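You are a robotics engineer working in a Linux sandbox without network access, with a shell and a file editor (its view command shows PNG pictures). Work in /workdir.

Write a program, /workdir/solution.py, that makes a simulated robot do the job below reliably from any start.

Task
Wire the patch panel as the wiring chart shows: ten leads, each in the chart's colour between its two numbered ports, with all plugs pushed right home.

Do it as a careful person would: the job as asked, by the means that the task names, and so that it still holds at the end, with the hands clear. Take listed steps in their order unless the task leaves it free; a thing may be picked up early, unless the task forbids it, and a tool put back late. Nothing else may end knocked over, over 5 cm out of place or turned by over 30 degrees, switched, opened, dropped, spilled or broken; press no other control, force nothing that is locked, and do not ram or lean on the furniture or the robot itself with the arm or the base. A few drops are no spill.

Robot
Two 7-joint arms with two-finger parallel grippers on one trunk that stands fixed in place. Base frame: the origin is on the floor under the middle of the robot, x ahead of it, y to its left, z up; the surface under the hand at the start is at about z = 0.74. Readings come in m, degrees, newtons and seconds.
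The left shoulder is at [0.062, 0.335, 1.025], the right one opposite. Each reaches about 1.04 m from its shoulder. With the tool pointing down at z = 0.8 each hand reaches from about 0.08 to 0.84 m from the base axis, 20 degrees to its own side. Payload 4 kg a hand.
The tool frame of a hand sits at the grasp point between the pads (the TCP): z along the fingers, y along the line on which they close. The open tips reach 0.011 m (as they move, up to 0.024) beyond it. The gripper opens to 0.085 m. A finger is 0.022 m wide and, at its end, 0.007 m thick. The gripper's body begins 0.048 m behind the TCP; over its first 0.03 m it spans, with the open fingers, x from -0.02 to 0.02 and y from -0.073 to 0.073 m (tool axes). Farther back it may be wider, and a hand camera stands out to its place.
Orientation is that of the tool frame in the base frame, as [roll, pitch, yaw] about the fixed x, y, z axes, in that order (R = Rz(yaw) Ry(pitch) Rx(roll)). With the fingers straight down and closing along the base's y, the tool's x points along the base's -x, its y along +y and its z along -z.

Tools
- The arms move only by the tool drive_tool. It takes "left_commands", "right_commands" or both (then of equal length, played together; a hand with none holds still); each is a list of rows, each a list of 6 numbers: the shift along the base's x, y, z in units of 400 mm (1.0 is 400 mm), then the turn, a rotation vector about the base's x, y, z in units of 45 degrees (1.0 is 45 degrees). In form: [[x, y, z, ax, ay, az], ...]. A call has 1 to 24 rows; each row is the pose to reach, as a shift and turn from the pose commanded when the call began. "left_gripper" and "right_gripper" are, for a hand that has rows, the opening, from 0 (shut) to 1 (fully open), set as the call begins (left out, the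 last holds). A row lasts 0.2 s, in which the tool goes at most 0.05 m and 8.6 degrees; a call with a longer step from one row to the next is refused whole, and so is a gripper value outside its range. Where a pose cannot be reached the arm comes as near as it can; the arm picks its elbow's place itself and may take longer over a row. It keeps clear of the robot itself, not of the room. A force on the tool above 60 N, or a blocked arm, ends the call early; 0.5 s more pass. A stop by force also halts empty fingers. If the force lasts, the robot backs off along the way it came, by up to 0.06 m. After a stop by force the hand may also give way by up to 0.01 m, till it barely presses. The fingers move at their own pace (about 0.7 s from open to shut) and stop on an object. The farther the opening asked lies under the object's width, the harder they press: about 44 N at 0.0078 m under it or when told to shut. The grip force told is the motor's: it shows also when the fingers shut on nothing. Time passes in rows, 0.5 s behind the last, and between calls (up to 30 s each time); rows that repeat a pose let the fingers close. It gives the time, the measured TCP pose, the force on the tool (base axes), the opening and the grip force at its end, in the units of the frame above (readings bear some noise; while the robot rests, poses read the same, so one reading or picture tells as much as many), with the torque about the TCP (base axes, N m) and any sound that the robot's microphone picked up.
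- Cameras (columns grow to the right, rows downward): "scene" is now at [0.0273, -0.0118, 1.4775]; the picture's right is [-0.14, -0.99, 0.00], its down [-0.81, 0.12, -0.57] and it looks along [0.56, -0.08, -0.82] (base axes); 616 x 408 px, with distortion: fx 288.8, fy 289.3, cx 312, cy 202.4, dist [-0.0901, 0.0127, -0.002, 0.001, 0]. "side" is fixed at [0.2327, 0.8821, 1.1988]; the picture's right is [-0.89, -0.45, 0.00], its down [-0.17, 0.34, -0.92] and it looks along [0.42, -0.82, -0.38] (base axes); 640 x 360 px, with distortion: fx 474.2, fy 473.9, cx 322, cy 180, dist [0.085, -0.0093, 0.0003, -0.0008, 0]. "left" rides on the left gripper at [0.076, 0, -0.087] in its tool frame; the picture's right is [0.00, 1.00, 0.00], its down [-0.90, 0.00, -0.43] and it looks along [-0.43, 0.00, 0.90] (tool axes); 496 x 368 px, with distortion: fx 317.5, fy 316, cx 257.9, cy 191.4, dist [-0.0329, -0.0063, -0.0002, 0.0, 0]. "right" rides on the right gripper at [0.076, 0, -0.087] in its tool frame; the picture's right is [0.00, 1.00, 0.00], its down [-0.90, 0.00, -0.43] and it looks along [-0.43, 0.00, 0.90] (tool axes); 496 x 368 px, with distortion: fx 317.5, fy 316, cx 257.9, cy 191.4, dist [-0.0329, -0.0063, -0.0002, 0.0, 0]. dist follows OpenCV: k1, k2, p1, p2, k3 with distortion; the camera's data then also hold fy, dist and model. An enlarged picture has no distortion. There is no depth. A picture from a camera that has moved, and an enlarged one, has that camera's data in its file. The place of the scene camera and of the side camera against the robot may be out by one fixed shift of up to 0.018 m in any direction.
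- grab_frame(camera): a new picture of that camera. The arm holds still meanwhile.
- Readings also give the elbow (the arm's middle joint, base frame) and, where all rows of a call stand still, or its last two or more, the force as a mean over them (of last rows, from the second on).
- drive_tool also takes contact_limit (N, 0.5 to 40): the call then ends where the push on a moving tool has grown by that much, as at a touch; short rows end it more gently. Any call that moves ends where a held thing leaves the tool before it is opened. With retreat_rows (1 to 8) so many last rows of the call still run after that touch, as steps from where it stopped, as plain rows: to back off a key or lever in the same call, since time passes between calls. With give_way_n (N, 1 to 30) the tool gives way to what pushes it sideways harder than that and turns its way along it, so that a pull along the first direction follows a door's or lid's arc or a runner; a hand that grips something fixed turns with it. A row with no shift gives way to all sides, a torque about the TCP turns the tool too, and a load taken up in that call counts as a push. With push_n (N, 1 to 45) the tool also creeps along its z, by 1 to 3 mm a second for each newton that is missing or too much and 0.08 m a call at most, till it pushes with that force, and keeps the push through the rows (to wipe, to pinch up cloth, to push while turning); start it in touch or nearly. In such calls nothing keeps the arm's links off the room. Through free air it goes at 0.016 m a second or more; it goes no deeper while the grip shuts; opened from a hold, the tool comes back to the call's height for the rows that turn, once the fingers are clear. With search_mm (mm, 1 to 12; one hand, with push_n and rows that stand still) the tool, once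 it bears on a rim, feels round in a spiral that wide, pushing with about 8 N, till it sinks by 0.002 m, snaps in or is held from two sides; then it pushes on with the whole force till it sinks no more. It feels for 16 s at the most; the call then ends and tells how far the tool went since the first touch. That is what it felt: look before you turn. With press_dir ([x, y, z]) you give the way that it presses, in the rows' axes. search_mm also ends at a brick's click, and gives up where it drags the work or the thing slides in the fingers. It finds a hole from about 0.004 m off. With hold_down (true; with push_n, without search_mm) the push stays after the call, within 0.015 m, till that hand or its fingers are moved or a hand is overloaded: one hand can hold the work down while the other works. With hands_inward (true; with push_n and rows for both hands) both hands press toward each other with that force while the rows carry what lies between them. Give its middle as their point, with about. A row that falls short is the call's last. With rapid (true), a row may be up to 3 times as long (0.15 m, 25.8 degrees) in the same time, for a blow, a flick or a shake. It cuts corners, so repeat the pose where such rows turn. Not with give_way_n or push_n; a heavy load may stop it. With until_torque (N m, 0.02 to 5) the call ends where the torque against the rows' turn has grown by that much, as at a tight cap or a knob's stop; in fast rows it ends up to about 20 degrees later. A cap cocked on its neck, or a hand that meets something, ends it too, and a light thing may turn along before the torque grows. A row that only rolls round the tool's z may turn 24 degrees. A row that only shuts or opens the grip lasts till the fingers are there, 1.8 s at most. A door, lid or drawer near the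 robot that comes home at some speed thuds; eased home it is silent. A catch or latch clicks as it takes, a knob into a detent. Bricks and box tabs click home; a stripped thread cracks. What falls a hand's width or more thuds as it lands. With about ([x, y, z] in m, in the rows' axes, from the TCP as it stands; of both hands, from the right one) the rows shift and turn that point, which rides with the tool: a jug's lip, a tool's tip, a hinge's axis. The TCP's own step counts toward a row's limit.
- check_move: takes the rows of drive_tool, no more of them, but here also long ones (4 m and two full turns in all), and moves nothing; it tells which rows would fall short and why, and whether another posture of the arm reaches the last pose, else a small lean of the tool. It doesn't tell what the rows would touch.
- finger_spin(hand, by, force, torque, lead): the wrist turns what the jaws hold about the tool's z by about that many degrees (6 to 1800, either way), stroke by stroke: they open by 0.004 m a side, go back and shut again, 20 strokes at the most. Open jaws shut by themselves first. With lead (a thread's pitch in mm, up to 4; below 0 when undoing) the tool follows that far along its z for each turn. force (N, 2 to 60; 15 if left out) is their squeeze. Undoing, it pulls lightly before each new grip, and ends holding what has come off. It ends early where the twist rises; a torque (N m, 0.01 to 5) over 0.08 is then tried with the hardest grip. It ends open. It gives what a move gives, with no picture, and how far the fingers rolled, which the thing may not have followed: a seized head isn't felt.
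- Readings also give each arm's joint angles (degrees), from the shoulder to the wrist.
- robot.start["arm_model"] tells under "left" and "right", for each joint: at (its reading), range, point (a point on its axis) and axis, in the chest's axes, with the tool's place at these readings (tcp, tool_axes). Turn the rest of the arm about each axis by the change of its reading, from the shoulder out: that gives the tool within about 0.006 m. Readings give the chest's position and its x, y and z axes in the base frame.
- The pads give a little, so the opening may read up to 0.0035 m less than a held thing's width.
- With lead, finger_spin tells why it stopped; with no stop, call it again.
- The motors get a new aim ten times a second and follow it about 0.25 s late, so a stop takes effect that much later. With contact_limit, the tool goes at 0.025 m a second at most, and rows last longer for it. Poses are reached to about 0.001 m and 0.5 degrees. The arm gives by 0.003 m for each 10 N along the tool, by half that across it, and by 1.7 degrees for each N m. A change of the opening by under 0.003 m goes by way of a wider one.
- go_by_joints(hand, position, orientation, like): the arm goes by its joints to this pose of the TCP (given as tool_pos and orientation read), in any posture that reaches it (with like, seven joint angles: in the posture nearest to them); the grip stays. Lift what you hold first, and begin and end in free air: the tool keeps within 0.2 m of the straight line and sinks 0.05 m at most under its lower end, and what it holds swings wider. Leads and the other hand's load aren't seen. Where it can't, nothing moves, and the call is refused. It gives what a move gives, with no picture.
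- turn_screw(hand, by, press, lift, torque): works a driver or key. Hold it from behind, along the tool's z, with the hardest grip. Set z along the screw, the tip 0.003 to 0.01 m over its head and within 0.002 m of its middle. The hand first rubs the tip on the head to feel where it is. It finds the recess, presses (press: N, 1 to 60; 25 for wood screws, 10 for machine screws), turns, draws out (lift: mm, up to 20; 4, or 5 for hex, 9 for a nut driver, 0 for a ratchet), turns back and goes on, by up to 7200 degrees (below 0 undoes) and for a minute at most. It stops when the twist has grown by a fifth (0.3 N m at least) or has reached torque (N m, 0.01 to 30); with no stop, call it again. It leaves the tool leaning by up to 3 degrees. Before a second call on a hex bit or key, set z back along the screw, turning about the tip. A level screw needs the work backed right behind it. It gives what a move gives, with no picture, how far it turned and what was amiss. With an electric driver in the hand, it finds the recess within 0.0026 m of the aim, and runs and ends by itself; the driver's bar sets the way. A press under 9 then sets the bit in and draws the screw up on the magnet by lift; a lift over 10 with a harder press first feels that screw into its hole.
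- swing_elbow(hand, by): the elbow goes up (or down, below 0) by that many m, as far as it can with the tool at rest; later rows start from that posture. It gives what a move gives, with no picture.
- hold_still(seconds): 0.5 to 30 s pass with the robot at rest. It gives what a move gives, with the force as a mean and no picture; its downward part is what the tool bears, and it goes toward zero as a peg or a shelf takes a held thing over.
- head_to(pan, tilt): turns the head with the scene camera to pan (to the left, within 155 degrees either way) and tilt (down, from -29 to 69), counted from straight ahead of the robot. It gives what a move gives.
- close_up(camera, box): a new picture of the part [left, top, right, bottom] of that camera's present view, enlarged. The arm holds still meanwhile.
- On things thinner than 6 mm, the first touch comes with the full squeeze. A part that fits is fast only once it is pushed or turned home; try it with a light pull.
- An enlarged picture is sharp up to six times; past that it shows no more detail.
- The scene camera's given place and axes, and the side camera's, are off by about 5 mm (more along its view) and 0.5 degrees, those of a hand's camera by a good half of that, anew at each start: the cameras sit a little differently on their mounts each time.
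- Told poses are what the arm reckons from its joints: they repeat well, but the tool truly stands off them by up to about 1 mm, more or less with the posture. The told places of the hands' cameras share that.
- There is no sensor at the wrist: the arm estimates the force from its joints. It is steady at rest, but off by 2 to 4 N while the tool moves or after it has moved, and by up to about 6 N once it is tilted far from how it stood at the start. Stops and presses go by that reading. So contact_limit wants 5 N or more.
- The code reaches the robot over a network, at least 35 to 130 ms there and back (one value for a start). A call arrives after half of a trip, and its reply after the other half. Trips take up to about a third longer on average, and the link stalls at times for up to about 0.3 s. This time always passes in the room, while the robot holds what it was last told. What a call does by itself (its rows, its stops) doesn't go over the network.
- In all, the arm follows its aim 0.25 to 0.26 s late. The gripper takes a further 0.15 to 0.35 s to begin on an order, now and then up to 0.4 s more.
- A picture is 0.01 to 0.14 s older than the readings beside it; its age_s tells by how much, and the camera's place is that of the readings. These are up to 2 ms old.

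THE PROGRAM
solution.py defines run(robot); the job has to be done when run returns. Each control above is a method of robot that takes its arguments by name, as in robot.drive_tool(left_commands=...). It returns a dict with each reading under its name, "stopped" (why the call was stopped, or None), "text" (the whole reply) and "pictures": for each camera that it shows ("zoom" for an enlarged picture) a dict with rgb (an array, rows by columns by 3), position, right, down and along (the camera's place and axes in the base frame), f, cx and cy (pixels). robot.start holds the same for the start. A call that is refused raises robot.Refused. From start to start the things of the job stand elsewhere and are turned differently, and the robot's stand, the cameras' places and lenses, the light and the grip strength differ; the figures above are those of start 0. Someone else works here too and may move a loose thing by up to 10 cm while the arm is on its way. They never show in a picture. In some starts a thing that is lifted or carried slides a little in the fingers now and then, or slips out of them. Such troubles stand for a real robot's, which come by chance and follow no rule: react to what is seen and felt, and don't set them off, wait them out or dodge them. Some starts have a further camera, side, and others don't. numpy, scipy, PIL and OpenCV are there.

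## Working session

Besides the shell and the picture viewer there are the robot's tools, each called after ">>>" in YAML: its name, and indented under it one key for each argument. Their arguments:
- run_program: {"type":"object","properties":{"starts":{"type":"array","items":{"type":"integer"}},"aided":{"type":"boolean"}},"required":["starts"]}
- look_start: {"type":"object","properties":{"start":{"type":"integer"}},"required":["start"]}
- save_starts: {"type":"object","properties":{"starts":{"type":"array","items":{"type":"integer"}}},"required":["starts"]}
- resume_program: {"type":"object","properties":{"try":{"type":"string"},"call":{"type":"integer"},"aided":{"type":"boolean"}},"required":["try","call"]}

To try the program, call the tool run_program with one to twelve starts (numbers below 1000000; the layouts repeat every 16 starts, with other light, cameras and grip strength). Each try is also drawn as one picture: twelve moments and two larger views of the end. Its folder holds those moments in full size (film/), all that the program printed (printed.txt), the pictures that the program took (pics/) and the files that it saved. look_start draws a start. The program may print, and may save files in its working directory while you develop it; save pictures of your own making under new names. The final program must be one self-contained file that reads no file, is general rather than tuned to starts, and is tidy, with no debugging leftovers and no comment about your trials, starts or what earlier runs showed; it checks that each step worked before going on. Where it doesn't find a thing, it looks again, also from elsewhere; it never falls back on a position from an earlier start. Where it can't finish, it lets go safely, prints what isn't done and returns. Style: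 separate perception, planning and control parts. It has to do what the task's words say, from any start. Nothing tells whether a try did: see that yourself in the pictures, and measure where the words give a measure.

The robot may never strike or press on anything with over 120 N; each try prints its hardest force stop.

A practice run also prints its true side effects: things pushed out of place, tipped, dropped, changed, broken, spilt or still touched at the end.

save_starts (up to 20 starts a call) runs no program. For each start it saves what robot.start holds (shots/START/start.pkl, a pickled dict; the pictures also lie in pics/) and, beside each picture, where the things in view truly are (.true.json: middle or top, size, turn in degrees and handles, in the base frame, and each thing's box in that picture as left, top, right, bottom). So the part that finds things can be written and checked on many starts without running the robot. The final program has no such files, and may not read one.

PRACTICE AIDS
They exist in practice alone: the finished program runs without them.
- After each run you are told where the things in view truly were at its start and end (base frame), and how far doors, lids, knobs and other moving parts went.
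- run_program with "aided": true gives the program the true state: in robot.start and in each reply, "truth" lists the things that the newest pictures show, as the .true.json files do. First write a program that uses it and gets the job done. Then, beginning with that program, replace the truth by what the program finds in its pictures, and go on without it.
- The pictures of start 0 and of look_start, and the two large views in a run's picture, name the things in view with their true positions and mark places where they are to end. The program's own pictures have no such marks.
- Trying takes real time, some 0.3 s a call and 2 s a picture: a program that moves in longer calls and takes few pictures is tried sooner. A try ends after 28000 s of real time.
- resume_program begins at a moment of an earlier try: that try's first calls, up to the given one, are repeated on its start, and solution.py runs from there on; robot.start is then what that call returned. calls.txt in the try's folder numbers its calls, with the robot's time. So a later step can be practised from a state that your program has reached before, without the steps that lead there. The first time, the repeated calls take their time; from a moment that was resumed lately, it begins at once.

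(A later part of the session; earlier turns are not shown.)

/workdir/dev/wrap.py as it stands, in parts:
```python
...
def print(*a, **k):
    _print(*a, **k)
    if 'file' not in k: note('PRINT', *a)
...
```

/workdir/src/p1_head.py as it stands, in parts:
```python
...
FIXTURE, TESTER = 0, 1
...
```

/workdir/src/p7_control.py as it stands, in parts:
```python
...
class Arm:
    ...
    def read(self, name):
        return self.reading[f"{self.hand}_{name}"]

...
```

View /workdir/viz/m.png

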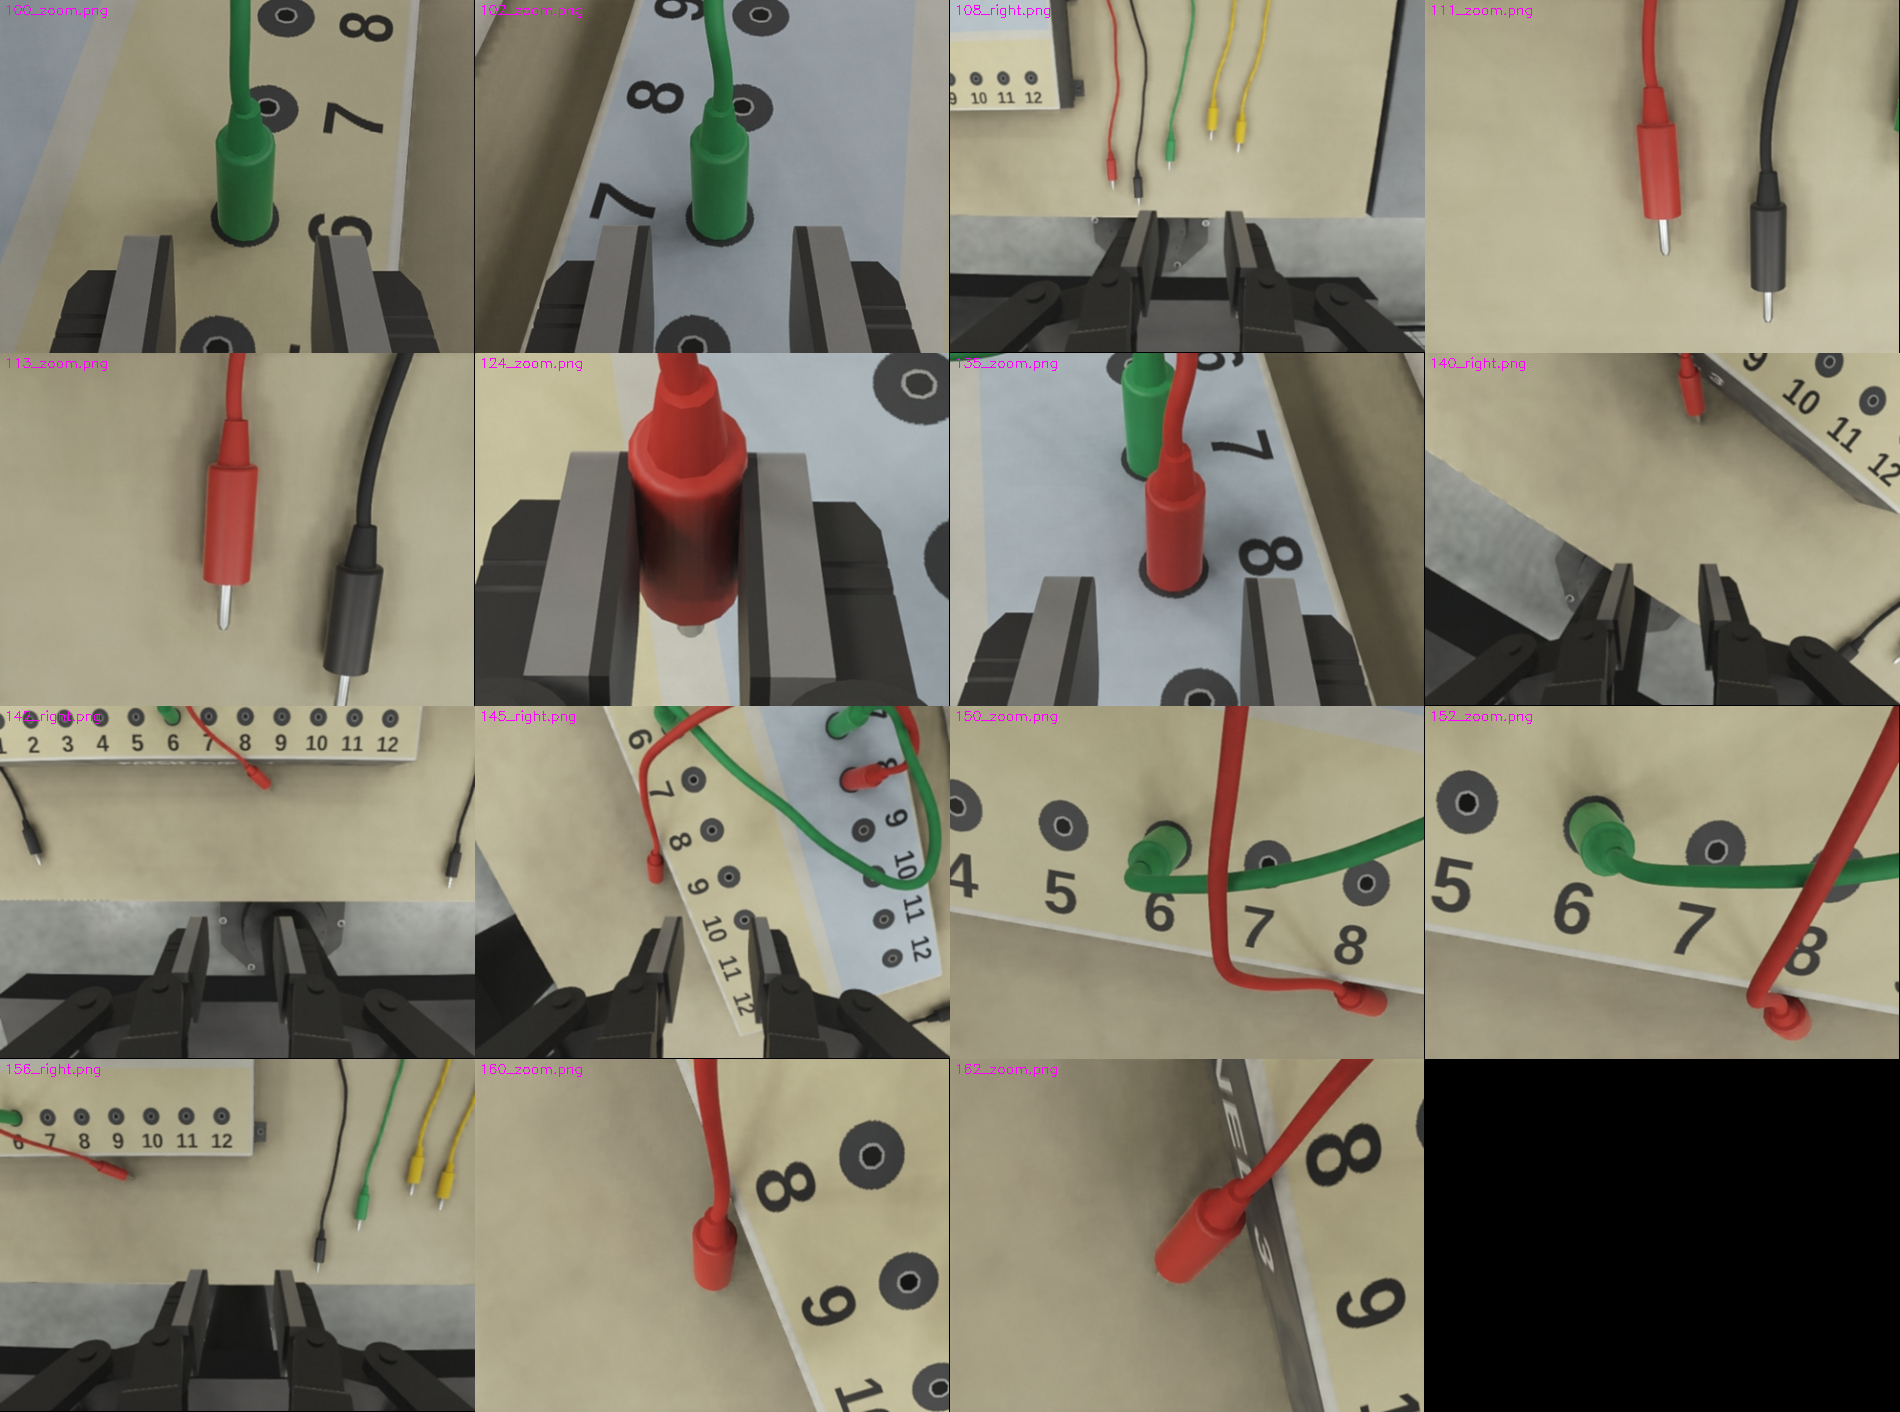

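```bash
cd /workdir; R=runs/013_start20; awk '/=== WIRE right red/{p=1} /=== WIRE right black/{p=0} p' $R/log.txt | cut -c1-170 | sed -n 17,75p; for s in 19 20; do grep -B8 -A22 "cannot get at" runs/013_start$s/log.txt | cut -c1-170| grep -v ' \. '; done
```

```text
[93 185s]   . drive r [0.4491, -0.1009, 0.7655] F [0.8, -2.4, 0.5] w 0.0116 q [-2, 56, -54, 104, 58, 52, -82] {'contact_limit': 8.0} 
[94 187s]   . drive r [0.4491, -0.101, 0.7656] F [0.5, -2.6, 0.9] w 0.0276 q [-2, 56, -54, 104, 58, 52, -82] {'right_gripper': 0.32941176470588235} 
[95 188s]   . drive r [0.4491, -0.1017, 0.8155] F [0.7, -1.0, -1.9] w 0.0276 q [-4, 52, -59, 102, 53, 58, -78]  
[96 189s]   . drive r [0.4492, -0.1014, 0.9102] F [0.2, 0.5, -1.7] w 0.0276 q [-8, 45, -66, 96, 44, 69, -72]  
[97 191s]   . go_by r [0.454, -0.2306, 1.0409] F [0.8, 0.3, -0.7] w 0.0276 q [-41, 30, -86, 98, 38, 74, -51]  
[98 192s]   . drive r [0.4543, -0.2304, 1.0406] F [-0.7, -0.3, -0.7] w 0.0276 q [-41, 30, -86, 98, 38, 74, -51] {'right_gripper': 0.32941176470588235} 
[99 192s] plugs red [([0.449, -0.102], -180, 1.25)]
[100 195s]   . drive r [0.4169, -0.1314, 0.844] F [1.2, -1.8, -0.1] w 0.0276 q [-10, 46, -63, 109, 50, 57, -76]  
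[101 195s] plugs red [([0.449, -0.103], -180, 1.24)]
[102 197s]   . drive r [0.4172, -0.0716, 0.8445] F [-0.9, -0.8, -1.2] w 0.0276 q [-1, 49, -61, 103, 50, 60, -80]  
[103 197s] plugs red [([0.448, -0.103], -180, 1.25)]
[103 197s] measure_lying_plug red [ 0.4489 -0.1023  0.7466] az 178 pitch 0 low 0.0 score 0.88 truth-est [ 0.1278  1.1728 -0.5808] cpu 0.9
[103 197s] obstructed False
[104 200s]   . drive r [0.4602, -0.103, 0.7805] F [-0.1, -0.4, -0.8] w 0.0276 q [-3, 72, -60, 71, 36, 85, -54] {'right_gripper': 0.32941176470588235} 
[105 201s]   . drive r [0.4604, -0.1026, 0.7681] F [0.5, -1.2, 0.1] w 0.0276 q [-3, 73, -59, 72, 37, 84, -54] {'contact_limit': 9.0} 
[106 202s]   . drive r [0.4604, -0.1025, 0.7681] F [-0.1, -1.2, 0.6] w 0.012 q [-3, 73, -59, 72, 37, 84, -54] {'right_gripper': 0.0} 
[107 205s]   . drive r [0.4464, -0.1043, 1.067] F [-0.9, -0.4, -0.5] w 0.012 q [-8, 38, -72, 74, 32, 95, -61]  
[108 210s]   . go_by r [0.4286, -0.0332, 1.0657] F [-0.3, -2.7, 2.1] w 0.0116 q [15, 33, -48, 68, 25, 93, 11]  
[109 213s]   . drive r [0.4166, -0.0379, 1.0088] F [-2.6, 2.9, -3.2] w 0.0116 q [-46, 52, -86, 123, 15, 15, 72]  
[110 216s]   . drive r [0.5364, -0.0198, 0.879] F [-3.0, 0.9, 1.3] w 0.0116 q [-33, 74, -71, 106, 20, 15, 77]  
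[111 217s]   . drive r [0.5753, -0.0141, 0.847] F [-1.9, 3.1, -3.1] w 0.0116 q [-30, 77, -67, 100, 16, 14, 71]  
[112 217s] measure_held_plug red score 2.99 dtip ax 0.2 n -0.8 y 0.9 rot -0.4 truth-est [-0.7548  1.101  -0.4476] cpu 0.1
[113 220s]   . drive r [0.6199, 0.0621, 0.8306] F [-2.5, 2.5, -3.9] w 0.0116 q [-18, 80, -66, 87, 16, 15, 69]  
[114 221s]   . drive r [0.6197, 0.0609, 0.8205] F [-4.0, 3.2, 2.8] w 0.0116 q [-18, 82, -66, 87, 16, 15, 70] {'contact_limit': 9.0} 
[114 221s] entered 1 8 [ 0.2 -0.6 -4.2]
[115 222s]   . drive r [0.6198, 0.0614, 0.8105] F [-5.8, 0.1, 16.1] w 0.012 q [-19, 84, -66, 87, 17, 14, 72] {'push_n': 26.0} {'heard': 'snap'}
[116 224s]   . drive r [0.6197, 0.0612, 0.8105] F [-4.1, 3.9, -2.2] w 0.0209 q [-19, 84, -66, 87, 17, 14, 72] {'right_gripper': 0.24705882352941178} 
[117 225s]   . drive r [0.6192, 0.0617, 0.8972] F [-2.7, 3.4, -7.4] w 0.0209 q [-19, 73, -68, 88, 13, 19, 65]  
[118 226s]   . drive r [0.6195, 0.0624, 0.908] F [-3.8, 5.3, -9.8] w 0.0209 q [-19, 73, -69, 88, 13, 19, 65]  
[119 230s]   . go_by r [0.6122, 0.0181, 0.9101] F [-3.5, 3.1, -2.4] w 0.0209 q [-19, 61, -51, 92, -39, 25, 110]  
[120 231s]   . drive r [0.6122, 0.018, 0.8489] F [-2.8, 2.2, -2.8] w 0.0209 q [-20, 70, -52, 92, -38, 20, 117] {'right_gripper': 0.24705882352941178} 
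[121 231s] seating_gap red -0.1 truth-est [-0.9067  0.209  -0.4454] cpu 0.1
[122 232s]   . drive r [0.6058, -0.0171, 0.9134] F [-1.5, 2.7, -3.0] w 0.0209 q [-24, 60, -51, 94, -39, 27, 113]  
[123 241s]   . go_by r [0.4011, 0.0246, 0.9101] F [0.5, -0.7, 0.8] w 0.0209 q [18, 34, -45, 99, 35, 51, -42]  
[124 242s]   . drive r [0.4003, 0.0244, 0.8614] F [-1.5, -0.9, 0.1] w 0.0276 q [20, 38, -41, 103, 40, 44, -47] {'right_gripper': 0.32941176470588235} 
[125 242s] plugs red []
[126 244s]   . drive r [0.3997, 0.0813, 0.9806] F [-1.6, -2.3, -0.1] w 0.0276 q [35, 34, -35, 80, 30, 70, -74] {'right_gripper': 0.32941176470588235} 
[127 244s] plugs red []
[128 250s]   . go_by r [0.5237, 0.0388, 0.9095] F [-2.2, 0.3, -0.3] w 0.0276 q [12, 48, -47, 75, 32, 62, 11]  
[129 251s]   . drive r [0.5239, 0.0394, 0.8812] F [0.4, 1.7, -0.3] w 0.0276 q [12, 49, -45, 78, 34, 58, 10] {'right_gripper': 0.32941176470588235} 
[130 251s] plugs red [([0.629, 0.082], 170, 1.14), ([0.524, 0.129], -170, 0.73), ([0.578, 0.133], 0, 0.69)]
[131 252s]   . drive r [0.5238, 0.0392, 0.9103] F [0.4, 1.8, -1.1] w 0.0276 q [12, 47, -46, 76, 32, 61, 11]  
[132 256s]   . go_by r [0.4976, 0.0934, 0.9105] F [0.5, -1.5, 0.5] w 0.0276 q [30, 51, -33, 59, 26, 76, -49]  
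[133 257s]   . drive r [0.498, 0.0931, 0.8895] F [-1.4, 0.1, -0.9] w 0.0276 q [30, 52, -34, 61, 27, 74, -50]  
[134 257s] plugs red [([0.557, 0.125], 0, 0.73), ([0.525, 0.126], -180, 0.71)]
[135 258s]   . drive r [0.4868, 0.1523, 0.8889] F [1.7, -0.1, 1.0] w 0.0276 q [37, 57, -32, 50, 27, 79, -52]  
[136 258s] plugs red [([0.538, 0.078], -10, 0.72)]
[136 258s] measure_lying_plug red [0.5619 0.1203 0.8959] az -165 pitch 41 low 136.1 score 0.02  cpu 4.2
[137 264s]   . drive r [0.5467, 0.1023, 0.8894] F [-0.4, 0.4, -2.2] w 0.0276 q [32, 58, -30, 46, 25, 80, -53]  
[138 264s] plugs red [([0.564, 0.128], 0, 0.79), ([0.599, 0.116], -20, 0.74), ([0.534, 0.128], -180, 0.73)]
[139 265s]   . drive r [0.5459, 0.1629, 0.8888] F [-0.7, -2.4, 0.5] w 0.028 q [40, 66, -28, 27, 25, 90, -52]  
[140 265s] plugs red [([0.537, 0.161], 140, 0.71), ([0.581, 0.127], 130, 0.68)]
[140 265s] measure_lying_plug red [0.5734 0.1258 0.7854] az -11 pitch -0 low 38.9 score 0.05  cpu 4.0
[141 270s]   . drive r [0.5468, 0.162, 0.9093] F [-1.5, 0.4, 0.2] w 0.0276 q [40, 66, -28, 23, 25, 93, -51]  
[142 274s]   . go_by r [0.4402, -0.0691, 0.9814] F [0.8, -0.2, -2.0] w 0.0276 q [0, 30, -58, 96, 36, 65, -68]  
[143 275s]   . drive r [0.4403, -0.0688, 0.9812] F [0.6, -0.1, -1.4] w 0.0276 q [0, 30, -58, 96, 36, 65, -68] {'right_gripper': 0.32941176470588235} 
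[144 275s] plugs red [([0.457, 0.154], -140, 1.19)]
[145 279s]   . go_by r [0.4528, 0.1112, 0.9102] F [0.8, 0.1, -1.6] w 0.0276 q [33, 49, -34, 64, 26, 74, -24]  
[146 280s]   . drive r [0.452, 0.111, 0.8436] F [0.1, -1.0, 0.6] w 0.0276 q [33, 53, -32, 70, 28, 65, -26]  
[493 939s] plugs yellow [([0.413, 0.218], 80, 1.25), ([0.364, -0.062], -70, 1.25)]
[496 948s] plugs yellow [([0.413, 0.219], 80, 1.25)]
[498 949s] plugs yellow [([0.413, 0.219], 80, 1.25)]
[498 949s] measure_lying_plug yellow [0.4132 0.2172 0.7448] az 80 pitch -1 low -0.5 score 0.87 truth-est [-0.5726 -0.1427  1.1808] cpu 0.9
[498 949s] obstructed True
[498 949s] PRINT yellow lead, TESTER 3 to FIXTURE 4: the left hand cannot get at the plug
[504 961s] plugs yellow [([0.413, 0.218], 80, 1.25), ([0.364, -0.061], -70, 1.25)]
[507 968s] plugs yellow [([0.362, -0.06], -70, 1.25)]
[509 969s] plugs yellow [([0.362, -0.06], -70, 1.25)]
[509 969s] measure_lying_plug yellow [ 0.362  -0.0595  0.7447] az -72 pitch 0 low -0.4 score 0.85 truth-est [-0.638   0.4016  1.2728] cpu 1.0
[509 969s] obstructed False
[267 502s] plugs blue [([0.415, 0.269], 70, 1.22), ([0.473, -0.007], -70, 1.21)]
[270 508s] plugs blue [([0.471, -0.007], -70, 1.24)]
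[272 509s] plugs blue [([0.471, -0.006], -70, 1.23)]
[272 509s] measure_lying_plug blue [ 0.4712 -0.0055  0.7457] az -67 pitch -0 low -0.8 score 0.76  cpu 2.5
[272 509s] obstructed True
[272 509s] PRINT blue lead, TESTER 10 to FIXTURE 9: the right hand cannot get at the plug
[278 519s] plugs blue [([0.415, 0.269], 70, 1.22), ([0.473, -0.007], -70, 1.22)]
[281 526s] plugs blue [([0.415, 0.267], 70, 1.23)]
[283 528s] plugs blue [([0.416, 0.268], 70, 1.24)]
[283 528s] measure_lying_plug blue [0.4149 0.2676 0.7465] az 73 pitch 0 low -0.0 score 0.79  cpu 2.9
[283 528s] obstructed False
```

```bash
cd /workdir; for R in runs/013_*; do python3 - $R <<'E'
import sys,re
L=open(sys.argv[1]+'/log.txt').read().split('\n'); out=[]; link=None; grips=0; per=[]
for i,l in enumerate(L):
    m=re.search(r'=== WIRE (\w+) (\w+) lead, TESTER (\d+)',l)
    if m:
        if link: per.append((link,grips))
        link='T'+m.group(3); grips=0
    if 'measure_lying' in l: grips+=1
    if 'entered' in l:
        j=i
        while 'seating_gap' not in L[j]: j+=1
        if any('go_by' in x for x in L[i:j]): out.append((link,l.split()[3]))
per.append((link,grips))
print(sys.argv[1][-2:],'swing after push:',out,'| measures>2:',[p for p in per if p[1]>2])
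E
done
```

```text
17 swing after push: [('T7', '1'), ('T7', '0'), ('T8', '1'), ('T8', '0'), ('T9', '1'), ('T9', '0'), ('T10', '1'), ('T10', '0'), ('T11', '1'), ('T11', '0'), ('T12', '1'), ('T12', '0'), ('T5', '1'), ('T5', '0'), ('T3', '1'), ('T3', '0'), ('T2', '1'), ('T2', '0'), ('T1', '1'), ('T1', '0')] | measures>2: [('T10', 4), ('T3', 3)]
18 swing after push: [('T7', '1'), ('T7', '0'), ('T8', '1'), ('T8', '0'), ('T9', '1'), ('T10', '1'), ('T10', '0'), ('T11', '1'), ('T11', '0'), ('T12', '1'), ('T12', '0'), ('T5', '1'), ('T5', '0'), ('T3', '1'), ('T3', '0'), ('T2', '1'), ('T2', '0'), ('T1', '1'), ('T1', '0')] | measures>2: [('T10', 4), ('T3', 4)]
19 swing after push: [('T7', '1'), ('T7', '0'), ('T8', '1'), ('T8', '0'), ('T9', '1'), ('T9', '0'), ('T10', '1'), ('T10', '0'), ('T11', '1'), ('T11', '0'), ('T12', '1'), ('T12', '0'), ('T5', '1'), ('T5', '0'), ('T3', '1'), ('T3', '0'), ('T2', '1'), ('T2', '0'), ('T1', '1'), ('T1', '0')] | measures>2: [('T10', 3), ('T3', 4)]
20 swing after push: [('T7', '1'), ('T7', '0'), ('T8', '1'), ('T8', '0'), ('T9', '1'), ('T9', '0'), ('T10', '1'), ('T10', '0'), ('T11', '1'), ('T11', '0'), ('T12', '1'), ('T12', '0'), ('T5', '1'), ('T5', '0'), ('T3', '1'), ('T3', '0'), ('T2', '1'), ('T2', '0'), ('T1', '1'), ('T1', '0')] | measures>2: [('T8', 5), ('T10', 4), ('T3', 3)]
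22 swing after push: [('T7', '1'), ('T7', '0'), ('T8', '1'), ('T8', '0'), ('T9', '1'), ('T9', '0'), ('T10', '1'), ('T10', '0'), ('T11', '1'), ('T11', '0'), ('T12', '1'), ('T12', '0'), ('T5', '1'), ('T5', '0'), ('T3', '1'), ('T3', '0'), ('T2', '1'), ('T2', '0'), ('T1', '1'), ('T1', '0')] | measures>2: [('T10', 3), ('T3', 3)]
28 swing after push: [('T7', '1'), ('T7', '0'), ('T8', '1'), ('T9', '1'), ('T10', '1'), ('T10', '0'), ('T11', '1'), ('T11', '0'), ('T12', '1'), ('T12', '0'), ('T5', '1'), ('T5', '0'), ('T3', '1'), ('T3', '0'), ('T2', '1'), ('T2', '0'), ('T1', '1'), ('T1', '0')] | measures>2: [('T8', 8), ('T10', 3), ('T3', 3)]
30 swing after push: [('T7', '1'), ('T7', '0'), ('T8', '1'), ('T8', '0'), ('T9', '1'), ('T10', '1'), ('T10', '0'), ('T11', '1'), ('T11', '0'), ('T12', '1'), ('T12', '0'), ('T5', '1'), ('T5', '0'), ('T3', '1'), ('T3', '0'), ('T2', '1'), ('T2', '0'), ('T1', '1'), ('T1', '0')] | measures>2: [('T10', 3), ('T5', 3), ('T3', 3)]
42 swing after push: [('T7', '1'), ('T7', '0'), ('T8', '1'), ('T8', '0'), ('T9', '1'), ('T9', '0'), ('T10', '1'), ('T10', '0'), ('T11', '1'), ('T11', '0'), ('T12', '1'), ('T12', '0'), ('T5', '1'), ('T5', '0'), ('T3', '1'), ('T3', '0'), ('T2', '1'), ('T2', '0'), ('T1', '1'), ('T1', '0')] | measures>2: [('T10', 3), ('T3', 3)]
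```

```bash
cd /workdir; R=runs/013_start22; awk '/=== WIRE right red/{p=1} /=== WIRE right black/{p=0} p' $R/log.txt | cut -c1-150 | sed -n 17,70p; awk '/=== WIRE left red/{p=1} p' $R/log.txt | cut -c1-150 | sed -n 20,42p
```

```text
[94 192s]   . go_by r [0.4271, -0.183, 1.0655] F [1.4, 0.1, 0.7] w 0.0119 q [-22, 34, -79, 85, 34, 93, 14]  
[95 196s]   . drive r [0.4157, -0.1869, 1.0088] F [0.8, 3.8, 3.1] w 0.0119 q [-65, 79, -109, 120, 44, 48, 55]  
[96 199s]   . drive r [0.536, -0.169, 0.8786] F [0.4, 2.3, 2.9] w 0.0119 q [-54, 93, -93, 104, 51, 46, 61]  
[97 200s]   . drive r [0.5744, -0.1637, 0.8459] F [0.9, 1.6, 4.4] w 0.0119 q [-51, 95, -88, 98, 51, 42, 52]  
[98 200s] measure_held_plug red score 2.82 dtip ax 0.3 n -0.4 y -0.0 rot 0.2 truth-est [0.0406 1.2603 0.5183] cpu 0.1
[99 202s]   . drive r [0.6196, -0.0885, 0.8304] F [0.8, 2.3, 2.9] w 0.0119 q [-39, 94, -86, 91, 53, 37, 50]  
[100 204s]   . drive r [0.6199, -0.0891, 0.8197] F [2.6, 0.9, 7.0] w 0.0119 q [-39, 96, -86, 90, 53, 37, 51] {'contact_limit': 9.0} 
[100 204s] entered 1 8 [ 0.5 -0.6 -5. ]
[101 205s]   . drive r [0.6195, -0.089, 0.81] F [-1.5, 1.3, 18.0] w 0.0119 q [-39, 97, -86, 90, 54, 36, 52] {'push_n': 26.0} {'heard': 'snap'}
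[102 207s]   . drive r [0.6194, -0.0891, 0.8099] F [1.9, 3.2, 4.1] w 0.0206 q [-39, 97, -86, 90, 54, 36, 53] {'right_gripper': 0.24705882352941178} 
[103 208s]   . drive r [0.6194, -0.0888, 0.9017] F [1.3, 2.4, 3.3] w 0.0206 q [-38, 87, -90, 91, 49, 40, 46]  
[104 209s]   . drive r [0.6193, -0.0885, 0.9099] F [2.0, 1.3, 3.4] w 0.0206 q [-39, 88, -91, 91, 49, 40, 46]  
[105 213s]   . go_by r [0.6122, -0.1315, 0.9098] F [2.5, 3.6, 3.8] w 0.0206 q [-36, 61, -51, 92, -29, 38, 110]  
[106 215s]   . drive r [0.6116, -0.1321, 0.8493] F [0.8, 0.6, 3.0] w 0.0206 q [-36, 68, -50, 92, -27, 34, 114] {'right_gripper': 0.24705882352941178} 
[107 215s] seating_gap red 0.4 truth-est [-0.0662  0.0711 -0.1273] cpu 0.0
[108 216s]   . drive r [0.6058, -0.1663, 0.9146] F [2.5, 2.4, 2.7] w 0.0206 q [-40, 60, -52, 92, -27, 42, 110]  
[109 224s]   . go_by r [0.4003, -0.1249, 0.9101] F [0.2, 0.1, 1.6] w 0.0206 q [-18, 32, -68, 116, 43, 48, -38]  
[110 225s]   . drive r [0.4, -0.1251, 0.8603] F [1.7, 0.7, 1.6] w 0.0276 q [-12, 36, -60, 120, 52, 41, -45] {'right_gripper': 0.32941176470588235} 
[111 225s] plugs red [([0.424, -0.113], -180, 1.24)]
[112 228s]   . drive r [0.3924, -0.1427, 0.8441] F [-0.5, 1.0, 1.6] w 0.0276 q [-6, 38, -51, 114, 40, 48, -68]  
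[113 228s] plugs red [([0.423, -0.112], -170, 1.25)]
[114 229s]   . drive r [0.3925, -0.083, 0.8438] F [0.0, -0.2, 2.1] w 0.0276 q [4, 40, -49, 108, 39, 50, -73]  
[115 229s] plugs red [([0.423, -0.113], -180, 1.25)]
[115 229s] measure_lying_plug red [ 0.4259 -0.1133  0.7498] az -174 pitch 20 low -1.0 score 0.88 truth-est [0.9556 0.5143 0.8526] cpu 1.1
[115 229s] obstructed False
[116 232s]   . drive r [0.4289, -0.113, 0.7865] F [0.0, -0.4, 2.4] w 0.0276 q [-1, 54, -49, 98, 40, 57, -56] {'right_gripper': 0.32941176470588235} 
[117 233s]   . drive r [0.4293, -0.1131, 0.774] F [0.1, 0.9, 1.1] w 0.0276 q [-1, 55, -48, 99, 40, 56, -57] {'contact_limit': 9.0} 
[118 234s]   . drive r [0.4293, -0.1131, 0.774] F [0.0, 1.4, 1.4] w 0.0119 q [-1, 55, -48, 99, 40, 56, -57] {'right_gripper': 0.0} 
[119 238s]   . drive r [0.4661, -0.072, 0.8542] F [0.7, 1.8, 3.8] w 0.0119 q [-37, 66, -73, 121, 75, 19, 2]  
[120 239s]   . drive r [0.4746, -0.0722, 0.8502] F [0.8, 2.7, 4.4] w 0.0119 q [-45, 84, -77, 120, 75, 16, 18]  
[121 239s] measure_held_plug red score 2.56 dtip ax 0.3 n -0.9 y -0.1 rot -0.9 truth-est [-0.0913  0.85    0.3556] cpu 0.1
[122 241s]   . drive r [0.5291, -0.0568, 0.8305] F [1.4, 1.8, 3.6] w 0.0119 q [-41, 91, -81, 110, 70, 23, 29]  
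[123 243s]   . drive r [0.5299, -0.057, 0.8193] F [2.2, 1.6, 5.9] w 0.0119 q [-41, 93, -80, 109, 70, 23, 30] {'contact_limit': 9.0} 
[123 243s] entered 0 7 [ 0.5 -0.2 -5.1]
[124 244s]   . drive r [0.5295, -0.0568, 0.8095] F [-0.9, -0.4, 19.1] w 0.0119 q [-41, 94, -79, 109, 71, 22, 31] {'push_n': 26.0} {'heard': 'snap'}
[125 246s]   . drive r [0.5294, -0.0569, 0.8094] F [2.6, 1.1, 4.1] w 0.0206 q [-41, 94, -79, 109, 70, 22, 31] {'right_gripper': 0.24705882352941178} 
[126 247s]   . drive r [0.5291, -0.0565, 0.9015] F [2.4, 2.1, 3.4] w 0.0206 q [-41, 85, -88, 110, 64, 28, 26]  
[127 248s]   . drive r [0.5305, -0.0578, 0.9095] F [0.9, 2.8, 3.5] w 0.0206 q [-42, 86, -89, 110, 63, 28, 27]  
[128 254s]   . go_by r [0.5221, -0.1001, 0.9096] F [2.4, 2.4, 3.2] w 0.0206 q [-39, 57, -54, 111, -45, 27, 127]  
[129 255s]   . drive r [0.5219, -0.1, 0.8478] F [1.5, 1.1, 3.5] w 0.0206 q [-39, 67, -54, 111, -43, 21, 133] {'right_gripper': 0.24705882352941178} 
[130 255s] seating_gap red 0.3 truth-est [-0.0089  0.2328 -0.1273] cpu 0.1
[131 257s]   . drive r [0.6121, -0.1319, 0.8497] F [0.3, 1.3, 4.7] w 0.0206 q [-33, 65, -44, 92, -37, 37, 121] {'right_gripper': 0.24705882352941178} 
[132 257s] seating_gap red 0.2 truth-est [-0.0662  0.0711 -0.1273] cpu 0.1
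[133 258s]   . drive r [0.6054, -0.1666, 0.9147] F [0.0, 2.6, 2.8] w 0.0206 q [-36, 57, -43, 92, -38, 45, 118]  
[603 1074s]   . drive l [0.6204, 0.1753, 0.8304] F [0.2, -1.1, -1.1] w 0.0115 q [-47, 97, -90, 88, 49, 48, 58]  
[604 1075s]   . drive l [0.6197, 0.1753, 0.8195] F [-0.4, -2.2, 2.2] w 0.0115 q [-47, 98, -89, 88, 50, 47, 60] {'contact_limit': 9.0} 
[604 1075s] entered 1 1 [-0.2 -0.2 -5.1]
[605 1076s]   . drive l [0.6194, 0.1758, 0.809] F [-3.8, -1.4, 18.4] w 0.0115 q [-48, 100, -89, 88, 50, 47, 62] {'push_n': 26.0} {'heard': 'snap'}
[606 1078s]   . drive l [0.6194, 0.1759, 0.8089] F [0.8, -2.3, 0.8] w 0.0206 q [-48, 100, -89, 88, 50, 47, 62] {'left_gripper': 0.24705882352941178} 
[607 1079s]   . drive l [0.6196, 0.1755, 0.8992] F [0.0, -2.3, -0.2] w 0.0206 q [-47, 90, -93, 88, 45, 50, 55]  
[608 1080s]   . drive l [0.6196, 0.1754, 0.9095] F [1.4, -1.9, -1.2] w 0.0206 q [-47, 90, -94, 88, 44, 50, 55]  
[609 1084s]   . go_by l [0.6121, 0.2189, 0.9098] F [-0.1, -2.8, -0.9] w 0.0206 q [-44, 62, -50, 88, -25, 49, 111]  
[610 1086s]   . drive l [0.6118, 0.2185, 0.8481] F [-0.6, -2.1, -1.1] w 0.0206 q [-43, 69, -49, 88, -23, 45, 115] {'left_gripper': 0.24705882352941178
[611 1086s] seating_gap red -0.3  cpu 0.1
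[612 1087s]   . drive l [0.6055, 0.2536, 0.9132] F [0.7, -2.1, -0.5] w 0.0206 q [-47, 62, -50, 87, -23, 53, 111]  
[613 1095s]   . go_by l [0.399, 0.2118, 0.9097] F [0.5, -1.1, 0.1] w 0.0206 q [-39, 37, -82, 122, 49, 52, -34]  
[614 1096s]   . drive l [0.3991, 0.212, 0.8609] F [1.0, -0.8, 0.4] w 0.0276 q [-33, 40, -72, 126, 58, 45, -41] {'left_gripper': 0.32941176470588235} 
[615 1096s] plugs red [([0.433, 0.188], 160, 1.24)]
[616 1098s]   . drive l [0.393, 0.1702, 0.8433] F [1.2, -0.5, 0.5] w 0.0276 q [-16, 43, -63, 116, 50, 53, -55]  
[617 1098s] plugs red [([0.432, 0.191], 160, 1.24)]
[618 1099s]   . drive l [0.4135, 0.2274, 0.8436] F [0.1, -1.3, 0.7] w 0.0276 q [-26, 44, -65, 117, 50, 54, -46]  
[619 1099s] plugs red [([0.43, 0.188], 150, 1.24)]
[619 1099s] measure_lying_plug red [0.4335 0.1884 0.7538] az 156 pitch 29 low -0.9 score 0.87  cpu 1.0
[619 1099s] obstructed False
[620 1102s]   . drive l [0.4329, 0.1885, 0.7905] F [0.9, 0.2, -0.5] w 0.0276 q [-16, 51, -58, 113, 58, 52, -50] {'left_gripper': 0.32941176470588235} 
[621 1103s]   . drive l [0.4328, 0.1886, 0.7775] F [0.8, -0.8, -0.3] w 0.0276 q [-15, 52, -56, 113, 59, 50, -51] {'contact_limit': 9.0} 
[622 1104s]   . drive l [0.4327, 0.1887, 0.7774] F [0.8, -0.4, -0.2] w 0.0119 q [-15, 52, -56, 113, 59, 50, -51] {'left_gripper': 0.0} 
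```

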